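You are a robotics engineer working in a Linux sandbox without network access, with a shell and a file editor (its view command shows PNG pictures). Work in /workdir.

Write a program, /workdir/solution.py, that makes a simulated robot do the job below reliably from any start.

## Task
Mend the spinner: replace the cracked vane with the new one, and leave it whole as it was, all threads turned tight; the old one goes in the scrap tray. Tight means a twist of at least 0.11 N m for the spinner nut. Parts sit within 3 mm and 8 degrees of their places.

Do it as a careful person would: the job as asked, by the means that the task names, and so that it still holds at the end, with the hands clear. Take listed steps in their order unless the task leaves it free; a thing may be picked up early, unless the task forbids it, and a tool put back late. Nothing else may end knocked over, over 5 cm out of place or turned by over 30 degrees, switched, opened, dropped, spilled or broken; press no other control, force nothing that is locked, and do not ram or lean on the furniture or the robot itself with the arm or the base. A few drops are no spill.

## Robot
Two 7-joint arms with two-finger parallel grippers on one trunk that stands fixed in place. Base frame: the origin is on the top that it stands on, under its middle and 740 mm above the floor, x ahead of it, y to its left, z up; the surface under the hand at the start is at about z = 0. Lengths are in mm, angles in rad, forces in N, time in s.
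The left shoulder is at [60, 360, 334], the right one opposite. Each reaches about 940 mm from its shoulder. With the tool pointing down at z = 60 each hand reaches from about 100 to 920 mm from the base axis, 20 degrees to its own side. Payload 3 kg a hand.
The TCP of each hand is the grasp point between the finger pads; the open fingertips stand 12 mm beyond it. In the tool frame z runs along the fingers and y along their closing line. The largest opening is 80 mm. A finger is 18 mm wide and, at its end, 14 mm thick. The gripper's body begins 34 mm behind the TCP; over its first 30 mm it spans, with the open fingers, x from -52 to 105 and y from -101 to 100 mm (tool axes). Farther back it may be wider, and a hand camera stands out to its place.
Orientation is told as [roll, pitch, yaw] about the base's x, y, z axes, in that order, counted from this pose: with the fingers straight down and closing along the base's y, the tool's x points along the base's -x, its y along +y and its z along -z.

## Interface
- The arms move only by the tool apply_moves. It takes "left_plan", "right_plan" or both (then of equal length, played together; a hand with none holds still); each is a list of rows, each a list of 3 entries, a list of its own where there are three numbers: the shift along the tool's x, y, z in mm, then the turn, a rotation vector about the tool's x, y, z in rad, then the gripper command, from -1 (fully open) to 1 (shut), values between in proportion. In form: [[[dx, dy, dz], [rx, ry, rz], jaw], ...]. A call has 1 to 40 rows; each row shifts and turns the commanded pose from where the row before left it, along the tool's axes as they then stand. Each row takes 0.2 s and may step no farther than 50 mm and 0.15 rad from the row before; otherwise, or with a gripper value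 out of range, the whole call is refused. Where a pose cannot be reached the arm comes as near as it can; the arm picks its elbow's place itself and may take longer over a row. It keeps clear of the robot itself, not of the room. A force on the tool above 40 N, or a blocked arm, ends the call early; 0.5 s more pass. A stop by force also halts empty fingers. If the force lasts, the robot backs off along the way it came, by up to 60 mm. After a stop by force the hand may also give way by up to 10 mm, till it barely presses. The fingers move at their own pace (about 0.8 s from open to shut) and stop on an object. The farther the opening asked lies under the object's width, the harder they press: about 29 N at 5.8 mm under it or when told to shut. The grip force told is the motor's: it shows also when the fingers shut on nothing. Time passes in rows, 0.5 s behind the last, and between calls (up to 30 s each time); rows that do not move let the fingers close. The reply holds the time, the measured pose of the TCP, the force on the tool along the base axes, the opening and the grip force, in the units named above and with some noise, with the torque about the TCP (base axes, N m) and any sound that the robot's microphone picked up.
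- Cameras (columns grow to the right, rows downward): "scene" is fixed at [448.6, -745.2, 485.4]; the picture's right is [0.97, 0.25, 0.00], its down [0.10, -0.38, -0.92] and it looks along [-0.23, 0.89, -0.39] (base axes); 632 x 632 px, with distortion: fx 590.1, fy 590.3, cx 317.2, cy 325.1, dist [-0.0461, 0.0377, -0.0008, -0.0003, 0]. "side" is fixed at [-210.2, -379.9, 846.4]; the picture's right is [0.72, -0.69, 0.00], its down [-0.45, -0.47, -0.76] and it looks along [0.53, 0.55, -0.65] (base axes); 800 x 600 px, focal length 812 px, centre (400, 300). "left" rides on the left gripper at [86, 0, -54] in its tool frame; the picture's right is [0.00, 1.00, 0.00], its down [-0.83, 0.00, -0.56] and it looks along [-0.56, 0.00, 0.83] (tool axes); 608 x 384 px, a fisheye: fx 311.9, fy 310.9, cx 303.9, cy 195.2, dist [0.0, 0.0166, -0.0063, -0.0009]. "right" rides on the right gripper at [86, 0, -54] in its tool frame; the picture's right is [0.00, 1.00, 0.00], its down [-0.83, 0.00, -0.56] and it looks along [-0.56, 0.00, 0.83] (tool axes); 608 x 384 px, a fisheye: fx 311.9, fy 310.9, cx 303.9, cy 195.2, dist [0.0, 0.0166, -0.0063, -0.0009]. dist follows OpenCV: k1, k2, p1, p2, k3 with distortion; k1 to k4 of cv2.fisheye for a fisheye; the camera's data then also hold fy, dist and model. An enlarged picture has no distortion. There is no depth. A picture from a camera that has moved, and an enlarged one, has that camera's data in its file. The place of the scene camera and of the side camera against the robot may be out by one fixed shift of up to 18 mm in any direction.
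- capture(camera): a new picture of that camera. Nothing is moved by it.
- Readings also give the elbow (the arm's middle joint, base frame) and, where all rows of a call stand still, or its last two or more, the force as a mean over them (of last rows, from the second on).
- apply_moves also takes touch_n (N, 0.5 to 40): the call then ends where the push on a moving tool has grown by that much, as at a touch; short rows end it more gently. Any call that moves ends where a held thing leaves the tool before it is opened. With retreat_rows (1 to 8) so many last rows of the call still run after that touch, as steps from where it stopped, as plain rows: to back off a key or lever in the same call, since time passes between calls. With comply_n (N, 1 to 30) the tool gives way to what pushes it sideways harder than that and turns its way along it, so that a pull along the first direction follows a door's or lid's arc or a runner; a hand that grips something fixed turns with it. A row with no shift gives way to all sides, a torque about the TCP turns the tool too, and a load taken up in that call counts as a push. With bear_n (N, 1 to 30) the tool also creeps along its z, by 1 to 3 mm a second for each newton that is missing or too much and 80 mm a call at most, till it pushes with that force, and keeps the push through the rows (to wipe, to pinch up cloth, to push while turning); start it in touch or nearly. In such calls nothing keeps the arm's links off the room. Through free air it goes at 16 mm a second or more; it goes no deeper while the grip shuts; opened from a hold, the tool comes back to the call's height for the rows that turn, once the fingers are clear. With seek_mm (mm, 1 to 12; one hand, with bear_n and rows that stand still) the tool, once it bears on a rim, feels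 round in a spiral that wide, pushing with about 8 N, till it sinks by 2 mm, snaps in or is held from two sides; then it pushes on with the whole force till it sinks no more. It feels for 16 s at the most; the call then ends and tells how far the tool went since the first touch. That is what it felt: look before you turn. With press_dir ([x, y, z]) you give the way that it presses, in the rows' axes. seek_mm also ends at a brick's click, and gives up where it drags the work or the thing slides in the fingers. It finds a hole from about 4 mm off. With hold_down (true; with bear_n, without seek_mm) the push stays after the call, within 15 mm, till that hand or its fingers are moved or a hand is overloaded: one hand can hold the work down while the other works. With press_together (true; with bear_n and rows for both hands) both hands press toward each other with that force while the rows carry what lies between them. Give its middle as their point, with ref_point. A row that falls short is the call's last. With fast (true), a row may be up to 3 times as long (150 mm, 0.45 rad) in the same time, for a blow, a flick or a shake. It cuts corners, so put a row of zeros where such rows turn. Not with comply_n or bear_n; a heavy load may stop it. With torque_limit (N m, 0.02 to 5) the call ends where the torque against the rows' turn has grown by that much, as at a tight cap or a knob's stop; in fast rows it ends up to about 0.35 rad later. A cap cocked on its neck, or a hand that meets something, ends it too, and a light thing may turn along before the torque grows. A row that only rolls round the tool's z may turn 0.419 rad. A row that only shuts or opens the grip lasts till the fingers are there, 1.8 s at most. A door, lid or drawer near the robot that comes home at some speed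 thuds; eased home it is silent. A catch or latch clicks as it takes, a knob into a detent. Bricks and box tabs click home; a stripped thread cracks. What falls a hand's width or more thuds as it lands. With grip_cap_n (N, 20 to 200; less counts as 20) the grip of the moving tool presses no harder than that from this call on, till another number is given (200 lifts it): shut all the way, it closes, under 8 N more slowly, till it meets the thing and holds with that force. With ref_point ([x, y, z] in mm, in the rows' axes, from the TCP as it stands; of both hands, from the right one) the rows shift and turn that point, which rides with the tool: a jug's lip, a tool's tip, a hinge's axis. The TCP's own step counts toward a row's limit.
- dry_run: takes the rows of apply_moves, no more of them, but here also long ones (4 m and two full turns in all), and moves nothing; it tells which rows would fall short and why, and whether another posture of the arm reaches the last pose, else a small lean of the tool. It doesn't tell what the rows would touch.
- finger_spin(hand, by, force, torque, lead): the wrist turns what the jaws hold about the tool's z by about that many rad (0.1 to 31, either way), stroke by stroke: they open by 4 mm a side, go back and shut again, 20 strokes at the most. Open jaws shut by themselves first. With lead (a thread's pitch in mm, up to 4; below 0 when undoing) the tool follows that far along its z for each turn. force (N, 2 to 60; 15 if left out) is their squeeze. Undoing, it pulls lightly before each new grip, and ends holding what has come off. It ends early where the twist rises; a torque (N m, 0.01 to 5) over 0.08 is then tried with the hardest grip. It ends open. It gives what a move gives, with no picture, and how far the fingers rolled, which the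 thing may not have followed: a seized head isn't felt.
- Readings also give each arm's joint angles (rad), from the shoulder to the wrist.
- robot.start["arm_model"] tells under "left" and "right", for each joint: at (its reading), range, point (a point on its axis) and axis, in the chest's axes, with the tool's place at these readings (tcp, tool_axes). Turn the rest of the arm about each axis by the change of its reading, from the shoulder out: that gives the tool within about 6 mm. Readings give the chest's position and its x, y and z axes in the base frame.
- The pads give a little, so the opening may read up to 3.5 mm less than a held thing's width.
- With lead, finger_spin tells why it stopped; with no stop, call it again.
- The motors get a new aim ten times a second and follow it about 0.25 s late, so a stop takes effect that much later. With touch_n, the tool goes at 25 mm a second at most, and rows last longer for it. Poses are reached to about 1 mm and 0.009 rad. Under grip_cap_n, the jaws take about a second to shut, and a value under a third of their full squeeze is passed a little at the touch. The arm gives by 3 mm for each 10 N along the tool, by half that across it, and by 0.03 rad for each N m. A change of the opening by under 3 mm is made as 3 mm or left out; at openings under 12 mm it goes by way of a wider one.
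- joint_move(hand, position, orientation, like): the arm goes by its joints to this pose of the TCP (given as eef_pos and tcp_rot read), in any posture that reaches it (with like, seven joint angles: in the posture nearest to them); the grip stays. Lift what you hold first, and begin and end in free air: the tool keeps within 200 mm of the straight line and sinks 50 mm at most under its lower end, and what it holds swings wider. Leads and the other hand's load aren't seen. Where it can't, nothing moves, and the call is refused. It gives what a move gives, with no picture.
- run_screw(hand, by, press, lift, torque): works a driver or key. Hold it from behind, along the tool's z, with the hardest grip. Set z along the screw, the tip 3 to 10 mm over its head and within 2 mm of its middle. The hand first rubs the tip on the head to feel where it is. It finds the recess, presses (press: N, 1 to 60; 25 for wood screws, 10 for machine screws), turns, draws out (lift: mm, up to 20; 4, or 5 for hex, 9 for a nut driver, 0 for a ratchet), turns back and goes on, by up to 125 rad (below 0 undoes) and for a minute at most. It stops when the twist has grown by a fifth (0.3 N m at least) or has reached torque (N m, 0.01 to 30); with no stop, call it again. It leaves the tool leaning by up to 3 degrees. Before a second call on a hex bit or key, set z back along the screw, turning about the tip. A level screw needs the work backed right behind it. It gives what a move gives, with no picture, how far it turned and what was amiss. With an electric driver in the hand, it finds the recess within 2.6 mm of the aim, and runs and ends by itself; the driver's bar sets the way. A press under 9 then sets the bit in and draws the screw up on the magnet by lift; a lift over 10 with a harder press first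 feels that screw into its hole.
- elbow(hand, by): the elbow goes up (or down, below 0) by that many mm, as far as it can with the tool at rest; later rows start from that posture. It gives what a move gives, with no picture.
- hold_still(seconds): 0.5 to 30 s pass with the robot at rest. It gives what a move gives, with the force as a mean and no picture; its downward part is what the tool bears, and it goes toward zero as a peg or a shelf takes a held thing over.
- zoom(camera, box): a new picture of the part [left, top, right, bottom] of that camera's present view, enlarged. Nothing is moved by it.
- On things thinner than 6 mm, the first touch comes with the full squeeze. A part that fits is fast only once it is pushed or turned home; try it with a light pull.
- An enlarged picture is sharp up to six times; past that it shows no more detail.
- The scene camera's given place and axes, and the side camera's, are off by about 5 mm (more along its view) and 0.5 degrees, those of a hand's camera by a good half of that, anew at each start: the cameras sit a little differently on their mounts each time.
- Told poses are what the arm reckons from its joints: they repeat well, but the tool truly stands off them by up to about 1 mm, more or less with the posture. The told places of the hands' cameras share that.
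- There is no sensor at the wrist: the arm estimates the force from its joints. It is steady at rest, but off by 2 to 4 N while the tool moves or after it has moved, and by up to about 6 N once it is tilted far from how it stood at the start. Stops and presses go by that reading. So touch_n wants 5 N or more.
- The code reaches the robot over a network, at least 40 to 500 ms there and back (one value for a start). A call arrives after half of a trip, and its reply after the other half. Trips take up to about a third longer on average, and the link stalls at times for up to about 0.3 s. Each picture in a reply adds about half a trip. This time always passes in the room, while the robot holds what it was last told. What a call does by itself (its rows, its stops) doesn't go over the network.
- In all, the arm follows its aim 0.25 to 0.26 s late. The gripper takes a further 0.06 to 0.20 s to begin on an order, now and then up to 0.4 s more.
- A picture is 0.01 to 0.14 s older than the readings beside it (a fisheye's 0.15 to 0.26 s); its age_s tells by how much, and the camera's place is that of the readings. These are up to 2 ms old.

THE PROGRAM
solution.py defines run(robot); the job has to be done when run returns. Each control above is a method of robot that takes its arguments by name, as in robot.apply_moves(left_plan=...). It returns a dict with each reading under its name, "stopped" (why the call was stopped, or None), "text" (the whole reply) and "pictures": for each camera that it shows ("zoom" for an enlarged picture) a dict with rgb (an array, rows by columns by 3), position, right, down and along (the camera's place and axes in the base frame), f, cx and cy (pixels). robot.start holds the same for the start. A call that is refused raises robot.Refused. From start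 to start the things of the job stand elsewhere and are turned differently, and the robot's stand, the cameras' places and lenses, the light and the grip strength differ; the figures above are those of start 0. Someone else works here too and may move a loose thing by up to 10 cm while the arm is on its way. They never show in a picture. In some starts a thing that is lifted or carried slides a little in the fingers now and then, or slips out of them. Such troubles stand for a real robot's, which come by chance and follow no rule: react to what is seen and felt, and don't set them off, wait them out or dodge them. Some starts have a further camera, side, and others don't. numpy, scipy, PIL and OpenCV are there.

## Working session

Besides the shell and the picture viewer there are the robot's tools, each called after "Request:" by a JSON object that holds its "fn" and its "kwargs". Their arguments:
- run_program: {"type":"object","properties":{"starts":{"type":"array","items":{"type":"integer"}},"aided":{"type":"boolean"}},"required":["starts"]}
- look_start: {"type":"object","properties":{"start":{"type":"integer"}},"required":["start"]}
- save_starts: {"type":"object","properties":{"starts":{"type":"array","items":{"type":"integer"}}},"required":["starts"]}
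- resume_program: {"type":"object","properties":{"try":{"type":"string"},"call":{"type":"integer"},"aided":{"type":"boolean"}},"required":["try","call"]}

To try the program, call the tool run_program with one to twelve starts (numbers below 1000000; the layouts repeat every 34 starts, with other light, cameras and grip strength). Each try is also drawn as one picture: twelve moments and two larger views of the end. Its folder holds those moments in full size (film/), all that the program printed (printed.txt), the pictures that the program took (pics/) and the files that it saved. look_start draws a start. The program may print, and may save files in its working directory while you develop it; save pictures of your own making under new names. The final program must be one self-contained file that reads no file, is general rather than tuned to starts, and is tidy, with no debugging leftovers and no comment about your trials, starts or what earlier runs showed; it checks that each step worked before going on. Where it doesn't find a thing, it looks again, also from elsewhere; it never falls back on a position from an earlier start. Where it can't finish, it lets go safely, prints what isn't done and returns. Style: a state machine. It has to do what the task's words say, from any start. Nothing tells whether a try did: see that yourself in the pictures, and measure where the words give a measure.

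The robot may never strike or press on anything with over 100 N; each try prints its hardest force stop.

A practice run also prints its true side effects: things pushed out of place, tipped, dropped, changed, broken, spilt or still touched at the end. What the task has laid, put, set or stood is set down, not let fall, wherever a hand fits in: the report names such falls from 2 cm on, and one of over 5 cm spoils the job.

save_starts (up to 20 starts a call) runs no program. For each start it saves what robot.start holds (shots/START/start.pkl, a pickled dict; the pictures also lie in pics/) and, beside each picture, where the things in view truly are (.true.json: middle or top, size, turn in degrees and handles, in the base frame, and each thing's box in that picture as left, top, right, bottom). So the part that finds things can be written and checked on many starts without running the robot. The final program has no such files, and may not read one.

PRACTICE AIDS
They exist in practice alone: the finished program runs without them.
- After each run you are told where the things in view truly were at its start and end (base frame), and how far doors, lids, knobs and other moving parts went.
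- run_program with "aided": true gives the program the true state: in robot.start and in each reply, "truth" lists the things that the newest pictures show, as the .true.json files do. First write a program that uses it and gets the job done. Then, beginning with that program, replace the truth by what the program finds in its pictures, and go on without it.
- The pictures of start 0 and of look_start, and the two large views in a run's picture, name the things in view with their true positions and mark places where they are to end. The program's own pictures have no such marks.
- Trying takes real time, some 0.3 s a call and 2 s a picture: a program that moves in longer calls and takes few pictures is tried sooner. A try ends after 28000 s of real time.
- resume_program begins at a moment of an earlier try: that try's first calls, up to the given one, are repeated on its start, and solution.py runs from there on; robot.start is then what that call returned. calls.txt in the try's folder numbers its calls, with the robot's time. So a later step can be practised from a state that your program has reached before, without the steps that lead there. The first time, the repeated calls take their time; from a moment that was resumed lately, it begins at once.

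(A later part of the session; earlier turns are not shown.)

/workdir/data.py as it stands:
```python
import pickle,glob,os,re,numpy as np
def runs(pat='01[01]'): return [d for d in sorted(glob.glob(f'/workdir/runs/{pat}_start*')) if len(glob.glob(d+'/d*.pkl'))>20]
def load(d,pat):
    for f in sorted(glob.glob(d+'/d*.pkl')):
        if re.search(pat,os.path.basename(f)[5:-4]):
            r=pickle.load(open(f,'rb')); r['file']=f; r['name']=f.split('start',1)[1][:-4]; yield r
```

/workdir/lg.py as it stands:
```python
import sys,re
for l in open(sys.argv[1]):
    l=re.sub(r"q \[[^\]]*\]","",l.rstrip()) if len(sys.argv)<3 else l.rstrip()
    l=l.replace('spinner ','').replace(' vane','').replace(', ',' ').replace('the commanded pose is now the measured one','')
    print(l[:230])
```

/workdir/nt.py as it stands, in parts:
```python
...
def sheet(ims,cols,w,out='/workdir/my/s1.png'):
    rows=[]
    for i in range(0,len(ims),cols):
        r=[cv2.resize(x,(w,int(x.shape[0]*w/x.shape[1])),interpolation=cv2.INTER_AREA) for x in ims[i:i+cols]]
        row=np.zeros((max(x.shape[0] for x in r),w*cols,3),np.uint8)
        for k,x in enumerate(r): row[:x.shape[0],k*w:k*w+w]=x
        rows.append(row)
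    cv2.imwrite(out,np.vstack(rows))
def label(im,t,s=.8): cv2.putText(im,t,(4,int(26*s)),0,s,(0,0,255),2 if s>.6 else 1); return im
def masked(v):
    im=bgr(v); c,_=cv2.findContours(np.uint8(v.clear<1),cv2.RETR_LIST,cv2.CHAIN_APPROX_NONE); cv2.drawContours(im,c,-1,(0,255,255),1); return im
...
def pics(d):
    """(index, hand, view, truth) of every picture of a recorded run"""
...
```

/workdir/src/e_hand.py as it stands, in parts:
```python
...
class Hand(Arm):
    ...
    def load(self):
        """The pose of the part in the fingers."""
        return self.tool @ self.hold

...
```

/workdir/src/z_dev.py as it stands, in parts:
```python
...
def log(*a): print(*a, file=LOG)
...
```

```bash
cd /workdir; python3 lg.py runs/014_start6/log.txt | cut -c1-190 | awk '/TROUBLE/{c++} c<4' | tail -75
```

```text
#151 275.0 l [500.3 351.4 17.1] [0.004 0.789 0.871] F [2.5 1.1 1.7] M 0.13 o 31.5 
#152 275.8 l [500.5 351.5 16.3] [-0.003 0.784 0.859] F [2.6 1.0 1.1] M 0.17 o 31.5 
#153 277.0 l [500.4 351.6 16.3] [-0.003 0.784 0.86] F [2.4 0.9 1.1] M 0.18 o 17.2 
== lift spacer
#154 279.4 l [500.4 351.5 61.7] [-0.003 0.784 0.86] F [4.2 0.6 -0.5] M -0.06 o 17.2 
      >> spacer [499 349 53 28 0]
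   plan ('left' 0.2 [[202 69 152 -56 45]])
== fit spacer
#156 284.9 l [215.9 45.5 272.3] [0.002 0.787 -0.967] F [0.0 -1.1 1.5] M -0.09 o 17.2 
      >> spacer [214 47 263 -77 0]
   @157 align True [199.0 70.4 0.0] y-106.8 t0.0 ERR [-1.0 -0.6 0.0] -0.8 sh [0.56 0.78]
   @158 tip True [200.4 70.8 0.0] y-106.8 t0.0 ERR [0.4 -0.2 0.0] -0.8 sh [0.62]
   @159 inspect spacer True [214.8 47.5 257.0] y-105.5 t0.0 ERR [0.8 0.5 1.0] hold [-9.3 0.2 12.4] sh [0.73]
#160 287.1 l [202.2 68.7 272.5] [-0.002 0.789 -0.992] F [-2.5 -2.2 2.0] M -0.26 o 17.2 
      >> spacer [201 70 263 -78 0]
#161 288.3 l [201.4 68.6 236.9] [-0.002 0.789 -0.992] F [-0.4 0.4 3.0] M 0.16 o 17.2 
      >> spacer [200 70 228 -78 0]
#162 292.4 l [201.9 68.6 151.8] [0.0 0.789 -0.99] F [-1.0 0.3 10.6] M -0.08 o 17.2 
      >> spacer [200 71 143 -78 0]
   lower 0.5
#163 293.8 l [201.9 68.6 151.9] [-0.002 0.789 -0.992] F [-0.3 0.0 2.3] M -0.09 o 31.2 
#164 295.2 l [200.7 68.9 255.3] [0.005 0.784 -0.988] F [-0.5 -0.2 0.7] M -0.14 o 31.2 
== approach green
   plan ('left' 0.7 [[402 390 50 10 45] [202 70 191 -37 45]])
#166 296.9 l [200.8 68.9 255.2] [0.005 0.785 -0.988] F [-0.4 -0.3 0.7] M -0.15 o 35.2 
#167 300.9 l [401.9 389.5 99.3] [0.005 0.787 0.178] F [1.1 1.4 2.0] M 0.2 o 35.2 
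   @168 locate green [399.9 389.8 9.0] y-59.9 t0.0 ERR [0.9 0.8 -0.0] 0.1 sh [0.54 0.79]
== grasp green
#169 302.1 l [401.7 389.7 100.1] [0.005 0.785 0.178] F [0.8 2.2 1.0] M 0.3 o 35.2 
#170 302.9 l [401.6 390.4 100.0] [-0.007 0.785 0.169] F [1.9 0.8 1.5] M 0.17 o 35.2 
#171 305.5 l [402.1 390.7 49.1] [-0.007 0.785 0.169] F [3.4 1.4 0.2] M 0.32 o 35.2 
   @172 locate green [399.7 389.7 9.0] y-59.9 t0.0 ERR [0.7 0.7 -0.0] 0.1 sh [0.51 0.75]
#173 306.7 l [402.1 390.4 49.9] [0.002 0.786 0.183] F [0.9 0.0 2.2] M 0.22 o 35.2 
#174 307.7 l [402.1 390.5 49.8] [0.002 0.786 0.181] F [0.9 0.0 2.3] M 0.22 o 20.5 
== lift green
#175 309.6 l [402.0 390.5 86.5] [0.002 0.783 0.181] F [4.0 0.9 1.1] M 0.11 o 0.0  ['stopped in row 4 (left hand): the held thing left the tool; ']
      >> green [371 379 20 -78 90]
!! TROUBLE the green slipped out of the fingers
== recover green
#176 310.8 l [401.9 390.5 86.2] [0.001 0.785 0.182] F [4.4 0.8 0.9] M 0.11 o 36.0 
#177 311.8 l [401.9 390.4 100.2] [0.001 0.785 0.182] F [1.7 1.6 0.0] M 0.07 o 36.0 
== search green
   @178 match green [374.0 380.5 9.0] y-80.3 t0.0 ERR [3.0 1.5 9.0] -2.3 score 0.00 sh [0.15 0.24 0.27]
== search green
   @179 match green [373.9 380.3 9.0] y-80.6 t0.0 ERR [2.9 1.3 9.0] -2.6 score 0.00 sh [0.15 0.24 0.22]
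== search green
   @180 match green [374.0 380.2 9.0] y-80.4 t0.0 ERR [3.0 1.2 9.0] -2.4 score 0.00 sh [0.15 0.24 0.25]
== search green
#182 315.4 l [470.3 390.6 330.4] [-0.004 0.593 0.002] F [-0.1 0.0 -0.1] M 0.08 o 36.0 
   @183 match green [373.2 377.5 9.0] y-84.1 t0.0 ERR [2.2 -1.5 9.0] -6.1 score 0.18 sh [0.25 0.19 0.46]
== approach green
   plan ('left' 1.0 [[375 377 50 -4 45] [202 70 191 -27 45]])
#185 317.2 l [470.1 390.6 330.4] [-0.004 0.593 0.002] F [0.0 0.1 0.0] M 0.09 o 36.0 
#186 319.6 l [374.6 378.0 99.9] [-0.002 0.785 -0.073] F [0.7 -0.1 2.2] M 0.01 o 36.0 
   @187 locate green none sh [0.4 0.1]
== search green
#188 323.0 l [400.0 399.8 400.4] [0.005 0.525 0.0] F [1.2 0.3 -0.7] M 0.09 o 36.0 
#190 326.3 r [329.0 40.2 329.8] [0.0 0.593 0.002] F [-0.9 -2.0 -2.2] M -0.24 o 35.1 
   @191 match green [193.7 70.5 12.0] y-105.6 t0.0 ERR [-177.3 -308.5 12.0] -27.6 score 0.25 sh [0.22 0.22 0.86]
== approach green
#192 330.4 r [399.5 -400.8 399.8] [0.005 0.52 0.0] F [-0.8 -1.3 -2.4] M -0.1 o 35.1 
   plan ('left' 0.8 [[195 69 53 -36 45] [202 70 191 -37 45]])
#194 331.3 l [400.2 399.4 400.3] [0.005 0.525 -0.002] F [1.4 1.6 -0.6] M 0.16 o 36.0 
#195 335.2 l [193.9 68.3 135.2] [0.012 0.799 -0.618] F [1.0 1.1 5.8] M -0.04 o 36.3  ['stops so far: 1 the hardest at 40 N' 'stopped in row 17 (left hand): the force on the tool passed its l
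      >> new [199 71 116 -106 1]; spacer [200 71 143 -78 1]
!! TROUBLE stopped in row 17 (left hand): the force on the tool passed its limit at 40 N (the readings are from after the stop); 
== recover green
#196 336.0 l [193.8 68.3 135.2] [0.012 0.799 -0.618] F [1.0 1.0 5.7] M -0.03 o 36.3  ['stops so far: 1 the hardest at 40 N']
#197 337.4 l [195.1 69.4 254.0] [-0.007 0.797 -0.623] F [-0.2 -0.5 0.4] M -0.1 o 36.0  ['stops so far: 1 the hardest at 40 N']
      >> red [199 71 62 -105 0]; low spacer [199 71 89 -105 0]; new [199 71 116 -105 0]; spacer [200 70 143 -77 0]
== approach green
   plan ('left' 1.3 [[195 69 53 -56 45] [201 69 191 -57 45]])
#199 338.9 l [195.2 69.4 254.0] [-0.007 0.799 -0.621] F [-0.3 -0.6 0.4] M -0.1 o 36.0  ['stops so far: 1 the hardest at 40 N']
#200 341.8 l [196.1 67.6 117.3] [-0.009 0.785 -0.975] F [-1.5 -1.0 4.9] M -0.24 o 36.0  ['stops so far: 2 the hardest at 40 N' 'stopped in row 10 (left hand): the force on the tool passed it
      >> red [200 72 62 -83 0]; low spacer [200 72 89 -83 0]; new [200 71 116 -83 2]; spacer [200 71 143 -55 2]
```

View /workdir/runs/014_start6/film.png

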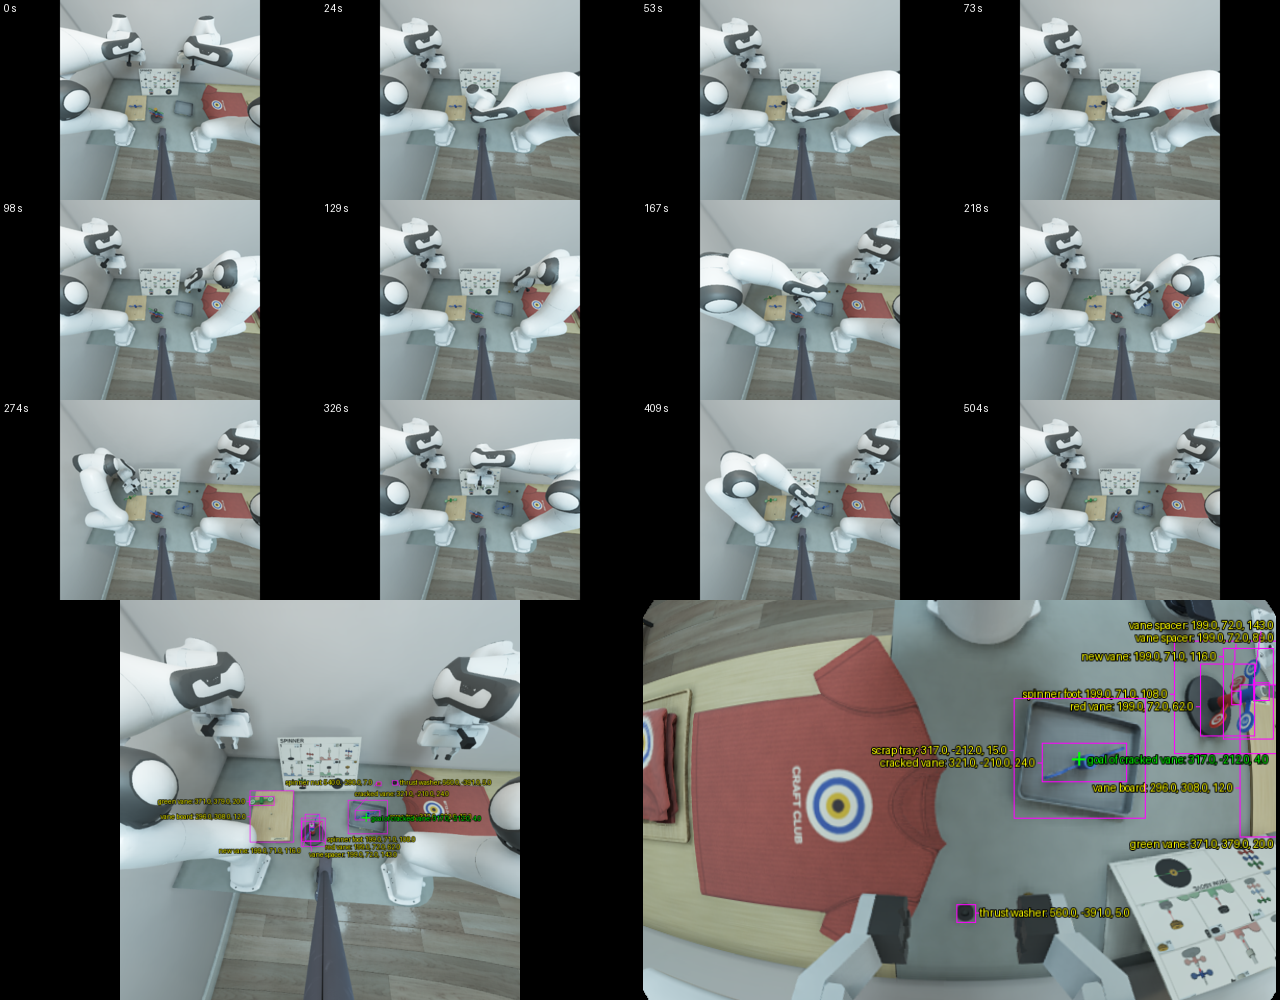

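```bash
cd /workdir && cat > tr.py <<'E'
import sys,re
# tr.py run  [before] [after] [max troubles]: context round the first troubles
d=sys.argv[1]; b,a,m=[int(x) for x in (sys.argv[2:]+['8','8','3'][len(sys.argv)-2:])]
L=[]
for l in open(f'/workdir/runs/{d}/log.txt'):
    l=re.sub(r"q \[[^\]]*\]","",l.rstrip()); l=re.sub(r"'stops so far[^']*',? ?","",l)
    L.append(l.replace('spinner ','').replace(' vane','').replace(', ',' ').replace('the commanded pose is now the measured one','').replace('(the readings are from after the stop)','')[:190])
idx=[i for i,l in enumerate(L) if 'TROUBLE' in l or 'Traceback' in l][:m]; keep=sorted({j for i in idx for j in range(max(0,i-b),min(len(L),i+a+1))})
last=-2
for j in keep:
    if j!=last+1: print('...')
    print(L[j]); last=j
E
echo 7; python3 tr.py 014_start7 7 22 2; echo 8;  python3 tr.py 014_start8 8 12 4
```

```text
7
...
== lift nut
#225 362.6 r [540.4 -270.1 58.3] [0.0 -0.005 1.045] F [-0.2 0.1 -2.1] M -0.12 o 24.4 
      >> nut [540 -271 52 -87 0]
   plan ('right' 0.0 [[239 87 220 113 0]])
== fit nut
#227 365.7 r [417.7 -125.4 290.4] [0.0 0.0 1.43] F [1.3 0.4 -0.7] M -0.01 o 0.0  ['heard: thud' 'stopped in row 11 (right hand): the held thing left the tool; ']
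      >> nut [657 -211 13 -26 82]
!! TROUBLE the nut slipped out of the fingers
== recover nut
#228 366.8 r [417.6 -125.3 290.1] [0.002 -0.002 1.43] F [1.1 0.6 -1.0] M 0.0 o 40.0 
      >> nut [671 -218 12 147 90]
#229 367.6 r [417.7 -125.3 290.1] [0.002 -0.002 1.43] F [1.2 0.6 -1.0] M 0.0 o 40.0 
== search nut
   @230 match nut [314.3 -189.7 0.0] y-58.1 t0.0 ERR [-356.7 28.3 -5.0] score 0.32 sh [0.21 0.2 1.0]
== approach nut
#231 371.6 r [399.1 -400.4 400.5] [0.002 0.525 -0.005] F [-0.2 1.6 -0.2] M -0.06 o 40.0 
   plan ('left' 3.1 [[314 -190 17 -38 0]])
#233 372.9 l [399.5 400.3 399.5] [-0.002 0.529 -0.002] F [-0.4 1.7 0.5] M 0.1 o 39.6 
#234 378.1 l [312.7 -189.8 67.8] [-0.002 0.004 -0.663] F [-0.6 1.0 -0.2] M 0.08 o 39.6 
   @235 locate nut none sh [0.0 0.06]
== search nut
   @236 match nut [321.7 -188.7 4.0] y-58.1 t0.0 ERR [-349.3 29.3 -1.0] score 0.19 sh [0.24 0.23 0.69]
== approach nut
   plan ('left' 2.8 [[322 -189 17 -78 0]])
#238 379.6 l [313.1 -189.6 67.8] [-0.002 0.004 -0.663] F [-0.7 1.0 -0.2] M 0.09 o 39.6 
#239 384.0 l [320.5 -188.5 67.3] [0.002 0.0 -1.362] F [-0.1 0.4 0.0] M -0.02 o 39.6 
   @240 locate nut none sh [0.0 0.01]
== search nut
   @241 match nut [323.0 -191.8 4.0] y-58.1 t0.0 ERR [-348.0 26.2 -1.0] score 0.00 sh [0.24 0.26 0.36]
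== search nut
...
#251 405.2 l [399.5 400.3 399.2] [-0.004 0.525 0.002] F [-0.9 1.7 0.0] M 0.12 o 39.6 
#253 408.4 r [329.1 40.8 329.9] [0.002 0.588 0.0] F [0.5 0.6 -0.4] M -0.07 o 40.0 
   @254 match nut [235.9 87.1 12.0] y-58.1 t0.0 ERR [-435.1 305.1 7.0] score 0.20 sh [0.21 0.18 0.91]
== approach nut
   plan ('right' 0.0 [[236 87 25 112 0]])
#256 409.7 r [329.3 40.5 330.0] [0.002 0.588 0.0] F [0.5 0.5 -0.3] M -0.08 o 40.0 
#257 414.6 r [236.3 87.4 182.5] [0.0 0.009 1.962] F [0.5 0.2 2.3] M -0.1 o 40.0  ['stopped in row 22 (right hand): the force on the tool passed its limit at 40 N (the readings are from after
!! TROUBLE stopped in row 22 (right hand): the force on the tool passed its limit at 40 N ; 
== recover nut
#258 415.3 r [236.2 87.2 182.5] [0.004 0.01 1.961] F [0.7 0.6 1.0] M -0.09 o 40.0  []
#259 416.5 r [236.3 86.9 255.1] [0.002 0.009 1.961] F [-0.1 -0.1 -0.4] M -0.08 o 40.0  []
== approach nut
   plan ('right' 0.0 [[236 87 25 132 0]])
#261 417.8 r [236.4 86.9 255.1] [0.002 0.009 1.961] F [-0.1 -0.2 -0.6] M -0.09 o 40.0  []
#262 420.0 r [236.4 88.2 182.4] [0.003 0.002 2.299] F [-0.2 0.8 1.0] M -0.1 o 40.0  ['stopped in row 9 (right hand): the force on the tool passed its limit at 40 N (the readings are from aft
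      >> green [240 86 170 -94 0]; thrust washer [239 86 194 -93 0]
!! TROUBLE stopped in row 9 (right hand): the force on the tool passed its limit at 40 N ; 
== recover nut
#263 420.7 r [236.2 88.2 182.4] [0.003 0.0 2.299] F [-0.2 1.1 -0.4] M -0.11 o 40.0  []
#264 421.9 r [236.2 88.1 255.3] [0.002 0.0 2.299] F [0.1 1.1 -0.2] M -0.11 o 40.0  []
== approach nut
   plan ('right' 0.0 [[236 87 25 92 0]])
#266 423.1 r [236.0 88.1 254.8] [0.003 0.0 2.299] F [0.0 0.9 -0.6] M -0.1 o 40.0  []
#267 425.9 r [235.8 86.9 182.6] [-0.003 0.003 1.602] F [0.3 0.4 0.4] M -0.08 o 40.0  ['stopped in row 12 (right hand): the force on the tool passed its limit at 40 N (the readings are from a
!! TROUBLE stopped in row 12 (right hand): the force on the tool passed its limit at 40 N ; 
== recover nut
#268 426.7 r [235.8 87.1 182.6] [-0.002 0.009 1.597] F [0.3 -0.1 2.7] M -0.09 o 40.0  []
#269 427.9 r [236.2 87.7 254.8] [-0.002 0.009 1.599] F [0.8 0.7 -0.6] M -0.17 o 40.0  []
== approach nut
   plan ('right' 0.0 [[236 87 25 152 0]])
8
...
   @96 locate spacer [358.9 270.1 9.0] y-100.0 t0.0 ERR [-1.1 1.1 0.0] sh [0.26 0.48]
== approach cracked
#97 215.7 l [398.9 400.7 399.8] [-0.002 0.519 0.005] F [0.6 -1.2 1.3] M -0.1 o 31.9  []
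   plan ('right' 2.9 [[177 126 137 17 45] [328 -210 45 17 45]])
#99 217.2 r [399.7 -399.8 399.6] [-0.002 0.52 0.0] F [0.8 -0.7 -1.7] M 0.09 o 35.7  []
#100 221.4 r [204.3 134.7 271.7] [0.002 0.787 0.309] F [0.4 0.0 -0.6] M 0.18 o 35.7  []
   @101 align True [176.0 124.2 0.0] y-113.0 t0.0 ERR [0.0 0.2 0.0] 0.0 sh [0.63 0.88]
   @102 tip False [176.0 124.2 0.0] y-113.0 t0.0 ERR [0.0 0.2 0.0] 0.0 sh [0.28]
!! TROUBLE the rod is not to be seen from here
== recover cracked
#103 223.7 r [204.5 134.6 271.9] [0.003 0.785 0.309] F [0.5 0.1 -0.5] M 0.17 o 35.7  []
#104 224.7 r [204.5 134.6 271.9] [0.003 0.785 0.309] F [0.4 0.0 -0.5] M 0.16 o 35.7  []
== survey cracked
#105 227.2 r [329.8 40.2 400.0] [-0.005 -0.002 0.0] F [-0.2 1.0 -1.5] M 0.08 o 35.7  []
   @106 match leaflet [473.4 70.8 0.0] y-0.9 t0.0 ERR [6.4 -1.5 0.0] -1.9 score 0.13 sh [0.1 0.17 0.4]
#107 229.4 r [329.3 40.2 400.1] [-0.003 0.256 0.0] F [0.8 -1.8 0.1] M 0.06 o 35.7  []
   @108 match leaflet [468.6 69.6 0.0] y0.8 t0.0 ERR [1.6 -2.7 0.0] -0.2 score 0.24 sh [0.3 0.2 0.69]
#109 231.6 r [330.0 40.3 400.0] [0.0 0.594 0.002] F [0.7 -0.1 -0.9] M 0.17 o 35.7  []
   @110 match board [312.4 336.4 0.0] y1.1 t0.0 ERR [0.4 1.4 0.0] 0.1 score 0.59 sh [0.26 0.18 0.97]
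   @110 match [176.6 124.3 0.0] y-113.0 t0.0 ERR [0.6 0.3 0.0] 0.0 score 0.50 sh [0.18 0.29 0.94]
   @110 align True [176.5 124.4 0.0] y-112.9 t0.0 ERR [0.5 0.4 0.0] 0.1 sh [0.63 0.76]
...
   plan ('left' 6.2 [[559 391 13 -120 0]])
#193 360.7 l [560.5 391.0 62.5] [-0.002 0.011 -1.921] F [2.2 0.0 -1.1] M -0.02 o 31.7  []
#194 362.2 l [559.6 391.0 62.9] [0.003 0.002 -2.096] F [0.4 0.2 0.4] M -0.09 o 31.7  []
   @195 locate spacer [559.4 390.8 0.0] y140.0 t0.0 ERR [-1.6 0.8 0.0] sh [0.26 0.81]
== grasp spacer
#196 363.6 l [559.6 391.0 62.9] [0.003 0.002 -2.094] F [0.5 0.2 0.5] M -0.08 o 31.7  []
#197 366.4 l [559.0 390.7 13.8] [-0.003 -0.003 -2.094] F [0.1 0.3 1.0] M 0.06 o 31.7  []
   @198 locate spacer none sh [0.22 0.09]
!! TROUBLE the spacer is not between the fingers
== recover spacer
#199 367.8 l [558.9 390.6 13.9] [-0.003 -0.003 -2.094] F [0.1 0.4 1.1] M 0.05 o 31.7  []
#200 369.4 l [558.8 390.9 99.6] [0.0 0.0 -2.095] F [-0.2 0.1 -0.6] M 0.03 o 31.7  []
== search spacer
   @201 match spacer [644.4 234.5 0.0] y140.0 t0.0 ERR [83.4 -155.5 0.0] score 0.00 sh [0.4 0.14 0.13]
== search spacer
   @202 match spacer [642.8 236.6 0.0] y140.0 t0.0 ERR [81.8 -153.4 0.0] score 0.00 sh [0.41 0.14 0.18]
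== search spacer
   @203 match spacer [643.2 234.9 0.0] y140.0 t0.0 ERR [82.2 -155.1 0.0] score 0.00 sh [0.41 0.14 0.18]
== search spacer
#205 376.5 l [520.5 390.0 330.2] [0.0 0.594 -0.002] F [1.4 -0.2 2.3] M -0.22 o 31.7  []
   @206 match spacer [557.8 388.5 0.0] y140.0 t0.0 ERR [-3.2 -1.5 0.0] score 0.32 sh [0.26 0.19 0.72]
...
   plan ('left' 6.9 [[558 388 13 -100 0]])
#208 379.1 l [520.5 389.9 330.2] [0.0 0.594 -0.003] F [1.8 0.2 2.3] M -0.21 o 31.7  []
#209 384.3 l [557.3 389.4 63.5] [-0.002 0.002 -1.747] F [-0.2 0.0 1.5] M -0.11 o 31.7  []
   @210 locate spacer [559.1 390.6 0.0] y140.0 t0.0 ERR [-1.9 0.6 0.0] sh [0.27 0.81]
== grasp spacer
#211 385.7 l [558.8 390.3 63.5] [-0.002 0.002 -1.746] F [-0.8 0.4 1.0] M -0.07 o 31.7  []
#212 388.5 l [559.5 390.0 13.8] [-0.002 0.002 -1.746] F [0.0 -0.2 0.6] M 0.07 o 31.7  []
   @213 locate spacer none sh [0.17 0.09]
!! TROUBLE the spacer is not between the fingers
== recover spacer
#214 389.9 l [559.4 390.1 13.9] [-0.002 0.002 -1.746] F [0.1 -0.1 0.5] M 0.07 o 31.7  []
#215 391.4 l [559.0 390.8 99.9] [-0.002 0.002 -1.746] F [0.5 0.2 -1.4] M -0.07 o 31.7  []
== search spacer
#216 396.4 l [398.9 400.0 399.6] [-0.001 0.522 0.003] F [1.1 0.3 0.8] M -0.06 o 31.7  []
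#218 400.2 r [330.1 39.8 329.9] [0.003 0.59 0.007] F [1.4 -0.7 -1.2] M 0.08 o 35.3  []
   @219 match spacer [101.5 75.6 0.0] y140.0 t0.0 ERR [-459.5 -314.4 0.0] score 0.00 sh [0.2 0.17 0.0]
== search spacer
#221 403.8 r [505.1 38.7 329.2] [0.002 0.599 0.0] F [0.6 1.6 -0.9] M 0.22 o 35.3  ['the right wrist leant on something up to 34 N' 'hardest press of base trunk or arm so far: 34 N' 'stopped 
!! TROUBLE stopped in row 6 (right hand): the arm was blocked; 
== recover spacer
#222 405.2 r [505.1 38.8 329.2] [0.002 0.599 0.0] F [0.6 1.6 -1.0] M 0.21 o 31.4  ['hardest press of base trunk or arm so far: 34 N' ]
#223 406.2 r [505.1 38.8 329.2] [0.002 0.599 0.0] F [0.6 1.7 -1.0] M 0.21 o 31.4  ['hardest press of base trunk or arm so far: 34 N' ]
== search spacer
#224 409.6 r [399.2 -399.8 400.0] [0.004 0.527 -0.002] F [1.4 -0.6 -0.6] M 0.15 o 31.4  ['hardest press of base trunk or arm so far: 34 N' ]
#226 411.4 l [329.7 340.1 328.8] [-0.002 0.592 0.002] F [1.4 -0.1 1.0] M -0.04 o 31.7  ['hardest press of base trunk or arm so far: 34 N' ]
   @227 match spacer [172.3 310.2 9.0] y140.0 t0.0 ERR [-388.7 -79.8 9.0] score 0.16 sh [0.37 0.27 0.38]
== approach spacer
   plan None
!! TROUBLE no hand can get at the spacer
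== recover spacer
#228 413.8 l [329.9 340.3 328.9] [-0.002 0.592 0.002] F [1.3 -0.1 1.0] M -0.03 o 31.7  ['hardest press of base trunk or arm so far: 34 N' ]
```

```bash
cd /workdir && echo 10; python3 tr.py 014_start10 12 6 3; grep -n ">>.*nut" runs/014_start10/log.txt | tail -4 | cut -c1-150; echo 1;  python3 tr.py 014_start1 11 0 3; echo 11;  python3 tr.py 014_start11 9 0 2
```

```text
10
...
#154 317.3 l [361.3 269.0 25.1] [0.002 0.786 -0.695] F [0.6 1.3 1.0] M 0.19 o 31.6  []
#155 318.3 l [361.8 269.1 25.6] [0.0 0.787 -0.695] F [-0.3 0.1 -0.8] M -0.01 o 31.6  []
#156 319.5 l [361.7 269.0 25.5] [0.0 0.787 -0.695] F [-0.2 0.1 -0.7] M 0.0 o 16.7  []
== lift spacer
#157 321.7 l [361.5 269.1 61.6] [0.0 0.787 -0.695] F [1.8 1.0 -2.1] M 0.2 o 16.7  []
      >> spacer [360 270 52 -141 0]
   plan ('left' 0.4 [[284 -1 152 -40 45]])
== fit spacer
#159 326.2 l [301.8 -14.9 273.6] [-0.002 0.787 -0.703] F [1.0 0.5 -0.7] M 0.07 o 16.7  []
      >> spacer [301 -14 264 -141 0]
   @160 align True [281.4 0.4 0.0] y-140.6 t0.0 ERR [-0.6 -0.6 0.0] -0.6 sh [0.69 0.8]
   @161 tip False [281.4 0.4 0.0] y-140.6 t0.0 ERR [-0.6 -0.6 0.0] -0.6 sh [0.4]
!! TROUBLE the rod is not to be seen from here
== recover spacer
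== lift spacer
== search spacer
   @162 match [280.5 0.3 0.0] y-140.6 t0.0 ERR [-1.5 -0.7 0.0] -0.6 score 0.39 sh [0.16 0.16 0.99]
   @162 align True [281.2 0.3 0.0] y-140.3 t0.0 ERR [-0.8 -0.7 0.0] -0.3 sh [0.68 0.78]
   plan ('left' 0.5 [[282 -1 152 -60 45]])
...
#187 367.0 l [299.1 -18.6 273.9] [-0.002 0.782 -0.876] F [-0.7 0.7 -0.7] M 0.25 o 21.1  []
      >> green [298 -17 253 -140 0]
   @188 align True [281.3 0.7 0.0] y-140.4 t0.0 ERR [-0.7 -0.3 0.0] -0.4 sh [0.47 0.74]
   @189 tip True [284.7 -2.0 0.0] y-140.4 t0.0 ERR [2.7 -3.0 0.0] -0.4 sh [0.5]
   @190 inspect green True [297.9 -17.3 234.1] y-140.0 t0.3 ERR [-0.1 -0.3 1.1] -0.0 hold [-26.8 0.0 29.5] sh [0.72]
#191 370.3 l [285.8 -2.6 273.5] [-0.002 0.782 -0.885] F [1.3 0.5 -1.6] M 0.17 o 21.1  []
      >> green [285 -2 253 -141 0]
#192 371.2 l [285.8 -2.9 261.6] [0.002 0.771 -0.882] F [0.6 0.7 0.0] M 0.17 o 21.1  []
      >> green [285 -2 241 -141 0]
#193 374.0 l [284.8 -2.7 222.0] [-0.004 0.782 -0.885] F [-0.8 1.2 -5.7] M 0.08 o 21.1  ['stopped in row 5 (left hand): the force on the tool changed by as much as was asked; the commanded po
      >> green [283 -1 202 -140 5]
   lower 32.2
!! TROUBLE the green did not slide down the rod
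== recover green
== lift green
#194 376.7 l [285.8 -2.5 272.6] [0.007 0.779 -0.878] F [1.0 -0.1 -1.5] M 0.15 o 21.1  []
      >> green [284 -1 252 -140 4]
   plan ('left' 2.4 [[286 -3 190 -50 45]])
== fit green
...
== approach nut
#230 431.9 r [399.8 -400.1 400.8] [-0.002 0.527 -0.003] F [-1.6 0.3 0.2] M -0.19 o 41.8  []
   plan ('left' 0.0 [[540 389 13 -70 0]])
#232 433.3 l [398.3 401.2 399.2] [-0.002 0.523 0.0] F [-0.4 0.5 -1.0] M 0.01 o 39.1  []
#233 437.8 l [538.8 390.0 62.6] [-0.002 0.002 -1.216] F [0.0 0.1 0.5] M -0.1 o 39.1  []
      >> nut [619 367 7 -35 0]
      >> nut [623 366 7 -35 0]
   @234 locate nut none sh [0.0 0.0]
== search nut
   @235 match nut [621.9 366.4 0.0] y-40.0 t0.0 ERR [-1.1 0.4 0.0] score 0.53 sh [0.23 0.42 0.98]
== approach nut
   plan None
!! TROUBLE no hand can get at the nut
== recover nut
#236 440.3 l [538.8 389.8 62.8] [-0.002 0.002 -1.216] F [0.0 0.1 0.4] M -0.07 o 39.1  []
#237 441.5 l [538.6 389.7 99.9] [-0.002 0.002 -1.218] F [0.1 -0.1 -0.6] M -0.12 o 39.1  []
== approach nut
   plan None
!! TROUBLE no hand can get at the nut
61:      >> spinner nut [539, 390, 42, -37, 0]
63:      >> spinner nut [539, 390, 7, -37, 0]
360:      >> spinner nut [619, 367, 7, -35, 0]
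361:      >> spinner nut [623, 366, 7, -35, 0]
1
...
      >> thrust washer [142 109 246 -129 0]
   @240 align True [142.1 108.7 0.0] y-140.0 t0.0 ERR [1.1 0.7 0.0] -0.0 sh [0.68 0.73]
   @241 tip True [141.5 108.8 0.0] y-140.0 t0.0 ERR [0.5 0.8 0.0] -0.0 sh [0.64 0.48]
   @242 inspect washer True [141.6 109.0 241.1] y-130.2 t0.5 ERR [-0.4 1.0 0.6] hold [-0.8 0.1 13.0] sh [0.86]
#243 390.8 r [142.3 108.4 254.0] [0.002 0.002 2.272] F [-0.8 0.6 0.8] M 0.11 o 26.5 
#244 391.8 r [142.1 108.5 234.4] [0.002 0.002 2.272] F [-1.8 -0.3 0.2] M 0.1 o 26.5 
      >> thrust washer [142 109 226 -128 0]
#245 392.5 r [142.1 108.5 234.6] [-0.003 0.005 2.265] F [-1.5 -1.0 0.3] M 0.05 o 26.5 
#246 394.4 r [141.8 107.8 211.0] [-0.002 0.005 2.265] F [-0.5 -1.2 1.4] M 0.01 o 26.5  ['stopped in row 3 (right hand): the force on the tool changed by as much as was asked; the commanded p
      >> thrust washer [142 108 202 -129 0]
   lower 8.0
!! TROUBLE the washer did not slide down the rod
...
      >> thrust washer [141 109 246 -148 1]
   @250 align True [141.9 108.8 0.0] y-140.0 t0.0 ERR [0.9 0.8 0.0] 0.0 sh [0.68 0.73]
   @251 tip True [141.4 108.8 0.0] y-140.0 t0.0 ERR [0.4 0.8 0.0] 0.0 sh [0.62 0.46]
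   @252 inspect washer True [141.2 109.7 241.8] y-149.6 t0.7 ERR [-0.8 0.7 0.3] hold [-0.9 0.1 13.1] sh [0.8]
#253 400.8 r [141.8 107.7 255.0] [-0.003 0.007 1.92] F [0.5 0.9 1.6] M 0.07 o 26.5 
      >> thrust washer [142 108 246 -148 0]
#254 401.8 r [141.6 108.1 235.2] [0.005 0.003 1.918] F [-0.5 0.5 2.6] M 0.1 o 26.5 
      >> thrust washer [141 108 227 -148 1]
#255 403.9 r [141.6 108.4 210.8] [0.005 0.003 1.92] F [-0.5 -0.9 1.5] M -0.02 o 26.4  ['stopped in row 3 (right hand): the force on the tool changed by as much as was asked; the commanded po
      >> thrust washer [141 109 202 -148 2]
   lower 7.7
!! TROUBLE the washer did not slide down the rod
...
   @282 align True [142.1 108.9 0.0] y-139.9 t0.0 ERR [1.1 0.9 0.0] 0.1 sh [0.54 0.7]
   @283 tip True [141.3 108.8 0.0] y-139.9 t0.0 ERR [0.3 0.8 0.0] 0.1 sh [0.7 0.5]
   @284 inspect nut True [142.1 109.7 242.7] y-50.1 t0.2 ERR [0.1 0.7 -0.3] hold [0.1 0.1 13.0] sh [0.87]
#285 442.4 r [142.3 109.6 255.7] [-0.002 0.002 2.616] F [-0.1 -0.2 0.8] M 0.03 o 24.3 
#286 443.4 r [141.1 108.3 235.3] [0.003 -0.005 2.616] F [-1.2 0.3 0.7] M 0.17 o 24.3 
      >> nut [141 108 229 -68 0]
#287 444.2 r [140.9 109.1 235.6] [0.003 -0.005 2.616] F [-1.2 0.7 0.2] M 0.12 o 24.3 
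#288 445.0 r [141.7 109.5 235.0] [-0.002 0.002 2.625] F [-1.1 0.9 0.4] M 0.13 o 24.3 
#289 446.3 r [141.4 108.4 227.9] [-0.002 0.002 2.625] F [-1.6 -0.2 0.7] M 0.0 o 24.3  ['stopped in row 4 (right hand): the force on the tool changed by as much as was asked; the commanded po
      >> nut [142 108 222 -67 0]
   lower 8.4
!! TROUBLE the nut did not slide down the rod
11
...
#211 360.0 r [229.4 20.2 255.8] [0.002 0.002 1.977] F [-0.6 2.1 -0.3] M 0.0 o 26.3 
#212 361.1 r [227.8 20.2 236.4] [0.002 0.002 1.977] F [-0.6 1.9 -2.0] M 0.02 o 26.3 
      >> thrust washer [228 21 228 -28 0]
#213 361.8 r [228.0 20.1 236.2] [0.002 0.002 1.977] F [-0.6 1.8 -2.0] M 0.02 o 26.3 
#214 362.6 r [228.2 20.2 235.1] [0.002 0.002 1.977] F [-1.5 1.4 -2.7] M 0.02 o 26.3 
      >> thrust washer [228 21 226 -28 0]
#215 364.5 r [227.7 20.3 212.2] [-0.005 0.004 1.977] F [-1.5 1.3 0.2] M -0.11 o 26.3  ['stopped in row 3 (right hand): the force on the tool changed by as much as was asked; the commanded po
      >> thrust washer [228 21 203 -28 0]
   lower 8.6
!! TROUBLE the washer did not slide down the rod
...
   @220 tip True [227.5 20.4 0.0] y-26.5 t0.0 ERR [0.5 0.4 0.0] 0.5 sh [0.63 0.49]
   @221 inspect washer True [227.3 20.8 241.7] y-46.4 t0.2 ERR [-0.7 -0.2 -0.8] hold [-0.9 0.2 13.6] sh [0.91]
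#222 371.0 r [227.4 20.1 255.4] [0.0 0.005 1.627] F [-1.1 -0.5 -1.1] M -0.04 o 26.3 
#223 372.0 r [227.6 19.7 234.8] [0.0 0.005 1.635] F [0.2 0.6 -1.8] M 0.02 o 26.3 
      >> thrust washer [228 20 226 -48 0]
#224 372.8 r [227.7 19.6 235.1] [0.0 0.005 1.635] F [0.3 0.7 -1.8] M 0.01 o 26.3 
#225 374.7 r [228.0 20.0 212.2] [0.0 0.004 1.627] F [-1.0 0.6 3.4] M 0.01 o 26.3  ['stopped in row 3 (right hand): the force on the tool changed by as much as was asked; the commanded pose n
      >> thrust washer [228 21 203 -49 0]
   lower 8.5
!! TROUBLE the washer did not slide down the rod
```

```bash
cd /workdir && echo 4; python3 tr.py 014_start4 7 6 1; echo 5; python3 tr.py 014_start5 5 8 1; echo 8; grep -n ">>.*vane spacer\|plan\|==" runs/014_start8/log.txt | sed -n '/approach spacer/,$p' | sed -n '20,50p' | cut -c1-150; echo 2; python3 tr.py 014_start2 4 0 1; python3 - <<'E'
import pickle
s=pickle.load(open('/workdir/shots/0/start.pkl','rb'))
for j in s['arm_model']['left'].get('joints',s['arm_model']['left']) if isinstance(s['arm_model']['left'],dict) else s['arm_model']['left']: print(j)
E
```

```text
4
...
== grasp nut
#221 401.9 r [540.8 -269.6 64.4] [0.0 -0.004 0.696] F [1.0 0.1 -0.6] M 0.16 o 41.2 
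#222 402.9 r [540.8 -269.6 64.4] [0.0 -0.004 0.696] F [1.0 0.2 -0.7] M 0.16 o 41.2 
#223 403.8 r [540.0 -269.1 63.6] [-0.002 0.005 0.696] F [0.8 -0.4 0.4] M 0.23 o 41.2 
#224 406.6 r [540.5 -269.2 13.5] [0.0 0.005 0.696] F [-0.2 -1.2 0.6] M 0.06 o 41.2 
      >> nut [620 -247 7 -150 0]
   @225 locate nut none sh [0.01 0.0]
!! TROUBLE the nut is not between the fingers
== recover nut
#226 407.9 r [540.4 -269.2 13.4] [0.0 0.005 0.696] F [-0.3 -1.0 0.5] M 0.07 o 41.2 
#227 409.4 r [539.7 -269.5 100.4] [-0.002 0.005 0.696] F [1.1 1.2 -0.9] M 0.0 o 41.2 
== search nut
   @228 match nut [619.1 -247.2 0.0] y-140.0 t0.0 ERR [-0.9 -0.2 0.0] score 0.75 sh [0.22 0.19 0.97]
== approach nut
5
...
#231 374.7 r [539.7 -269.8 13.4] [0.0 -0.002 1.046] F [-0.4 -0.9 -0.4] M 0.04 o 41.0 
#232 375.8 r [539.7 -269.8 13.4] [0.0 -0.002 1.046] F [-0.4 -0.8 -0.4] M 0.09 o 25.3 
== lift nut
#233 378.1 r [539.9 -270.5 58.1] [0.0 -0.002 1.046] F [-1.1 -0.5 -0.8] M -0.08 o 0.0  ['stopped in row 4 (right hand): the held thing left the tool; ']
      >> nut [538 -270 7 -118 0]
!! TROUBLE the nut slipped out of the fingers
== recover nut
#234 379.4 r [539.8 -270.6 57.8] [0.0 -0.002 1.046] F [-0.9 -0.6 -1.0] M -0.07 o 40.1 
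#235 380.6 r [539.6 -270.6 100.0] [0.0 -0.002 1.046] F [-0.2 -2.2 -1.4] M 0.05 o 40.1 
== search nut
   @236 match nut [538.0 -269.9 0.0] y-100.1 t0.0 ERR [0.0 0.1 0.0] score 0.88 sh [0.22 0.2 1.0]
== approach nut
   plan ('right' 0.0 [[538 -270 13 60 0]])
#238 382.1 r [539.7 -270.5 99.9] [0.0 -0.002 1.046] F [0.0 -2.3 -1.3] M 0.06 o 40.1 
8
186:== lift cracked vane
189:   plan ('right', 1.9, [[327, -208, 45, 67, 45]])
190:== scrap cracked vane
194:== set_down cracked vane
210:== approach new vane
212:   plan ('left', 2.9, [[316, 341, 50, -9, 45], [178, 123, 137, -33, 45]])
216:== approach new vane
217:   plan ('left', 2.5, [[313, 336, 50, -8, 45], [178, 123, 137, -33, 45]])
221:== grasp new vane
229:== lift new vane
232:   plan ('left', 0.8, [[178, 123, 137, -33, 45]])
233:== fit new vane
250:== verify new vane
253:== approach spacer
254:   plan ('left', 1.1, [[361, 271, 26, 30, 45]])
257:      >> vane spacer [421, 258, 16, -101, 0]
258:      >> vane spacer [430, 256, 16, -101, 0]
260:== search spacer
262:== search spacer
264:== search spacer
266:== search spacer
269:== approach spacer
270:   plan ('left', 7.5, [[427, 255, 22, 10, 0]])
274:== grasp spacer
282:== lift spacer
284:      >> vane spacer [429, 256, 53, -100, 0]
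285:   plan None
286:== park spacer
287:   plan ('left', 0.3, [[560, 390, 13, -110, 0]])
288:== set_down spacer
290:      >> vane spacer [561, 388, 43, 140, 1]
2
...
#101 204.2 r [401.3 -400.1 400.8] [-0.003 0.529 -0.002] F [-1.0 -1.2 0.7] M -0.08 o 35.0 
#102 208.1 r [269.5 96.0 272.6] [-0.002 0.789 0.216] F [-1.4 -0.9 1.9] M -0.1 o 35.0 
   @103 align True [238.7 91.1 0.0] y-97.6 t0.0 ERR [-0.3 1.1 0.0] -0.6 sh [0.68 0.72]
   @104 tip False [238.7 91.1 0.0] y-97.6 t0.0 ERR [-0.3 1.1 0.0] -0.6 sh [0.4]
!! TROUBLE the rod is not to be seen from here
at
range
point
axis
slides
tcp
tool_axes
```

```bash
cd /workdir && cat > n4.py <<'E'
from nt import *
import sys
ims=[]
for a in sys.argv[1:]:
    d,idx=a.split(':'); idx=[int(x) for x in idx.split(',')]
    for i,h,v,r in pics('runs/'+d):
        if i in idx: ims.append(label(masked(v),d[4:]+' '+str(i)))
sheet(ims,2 if len(ims)<5 else 3 if len(ims)<7 else 4,700 if len(ims)<5 else 500 if len(ims)<7 else 390)
E
rm -f my/s1.png; python3 n4.py 014_start8:96,102,195,198,201 014_start10:161,189 014_start6:178
```

```text
(no output)
```

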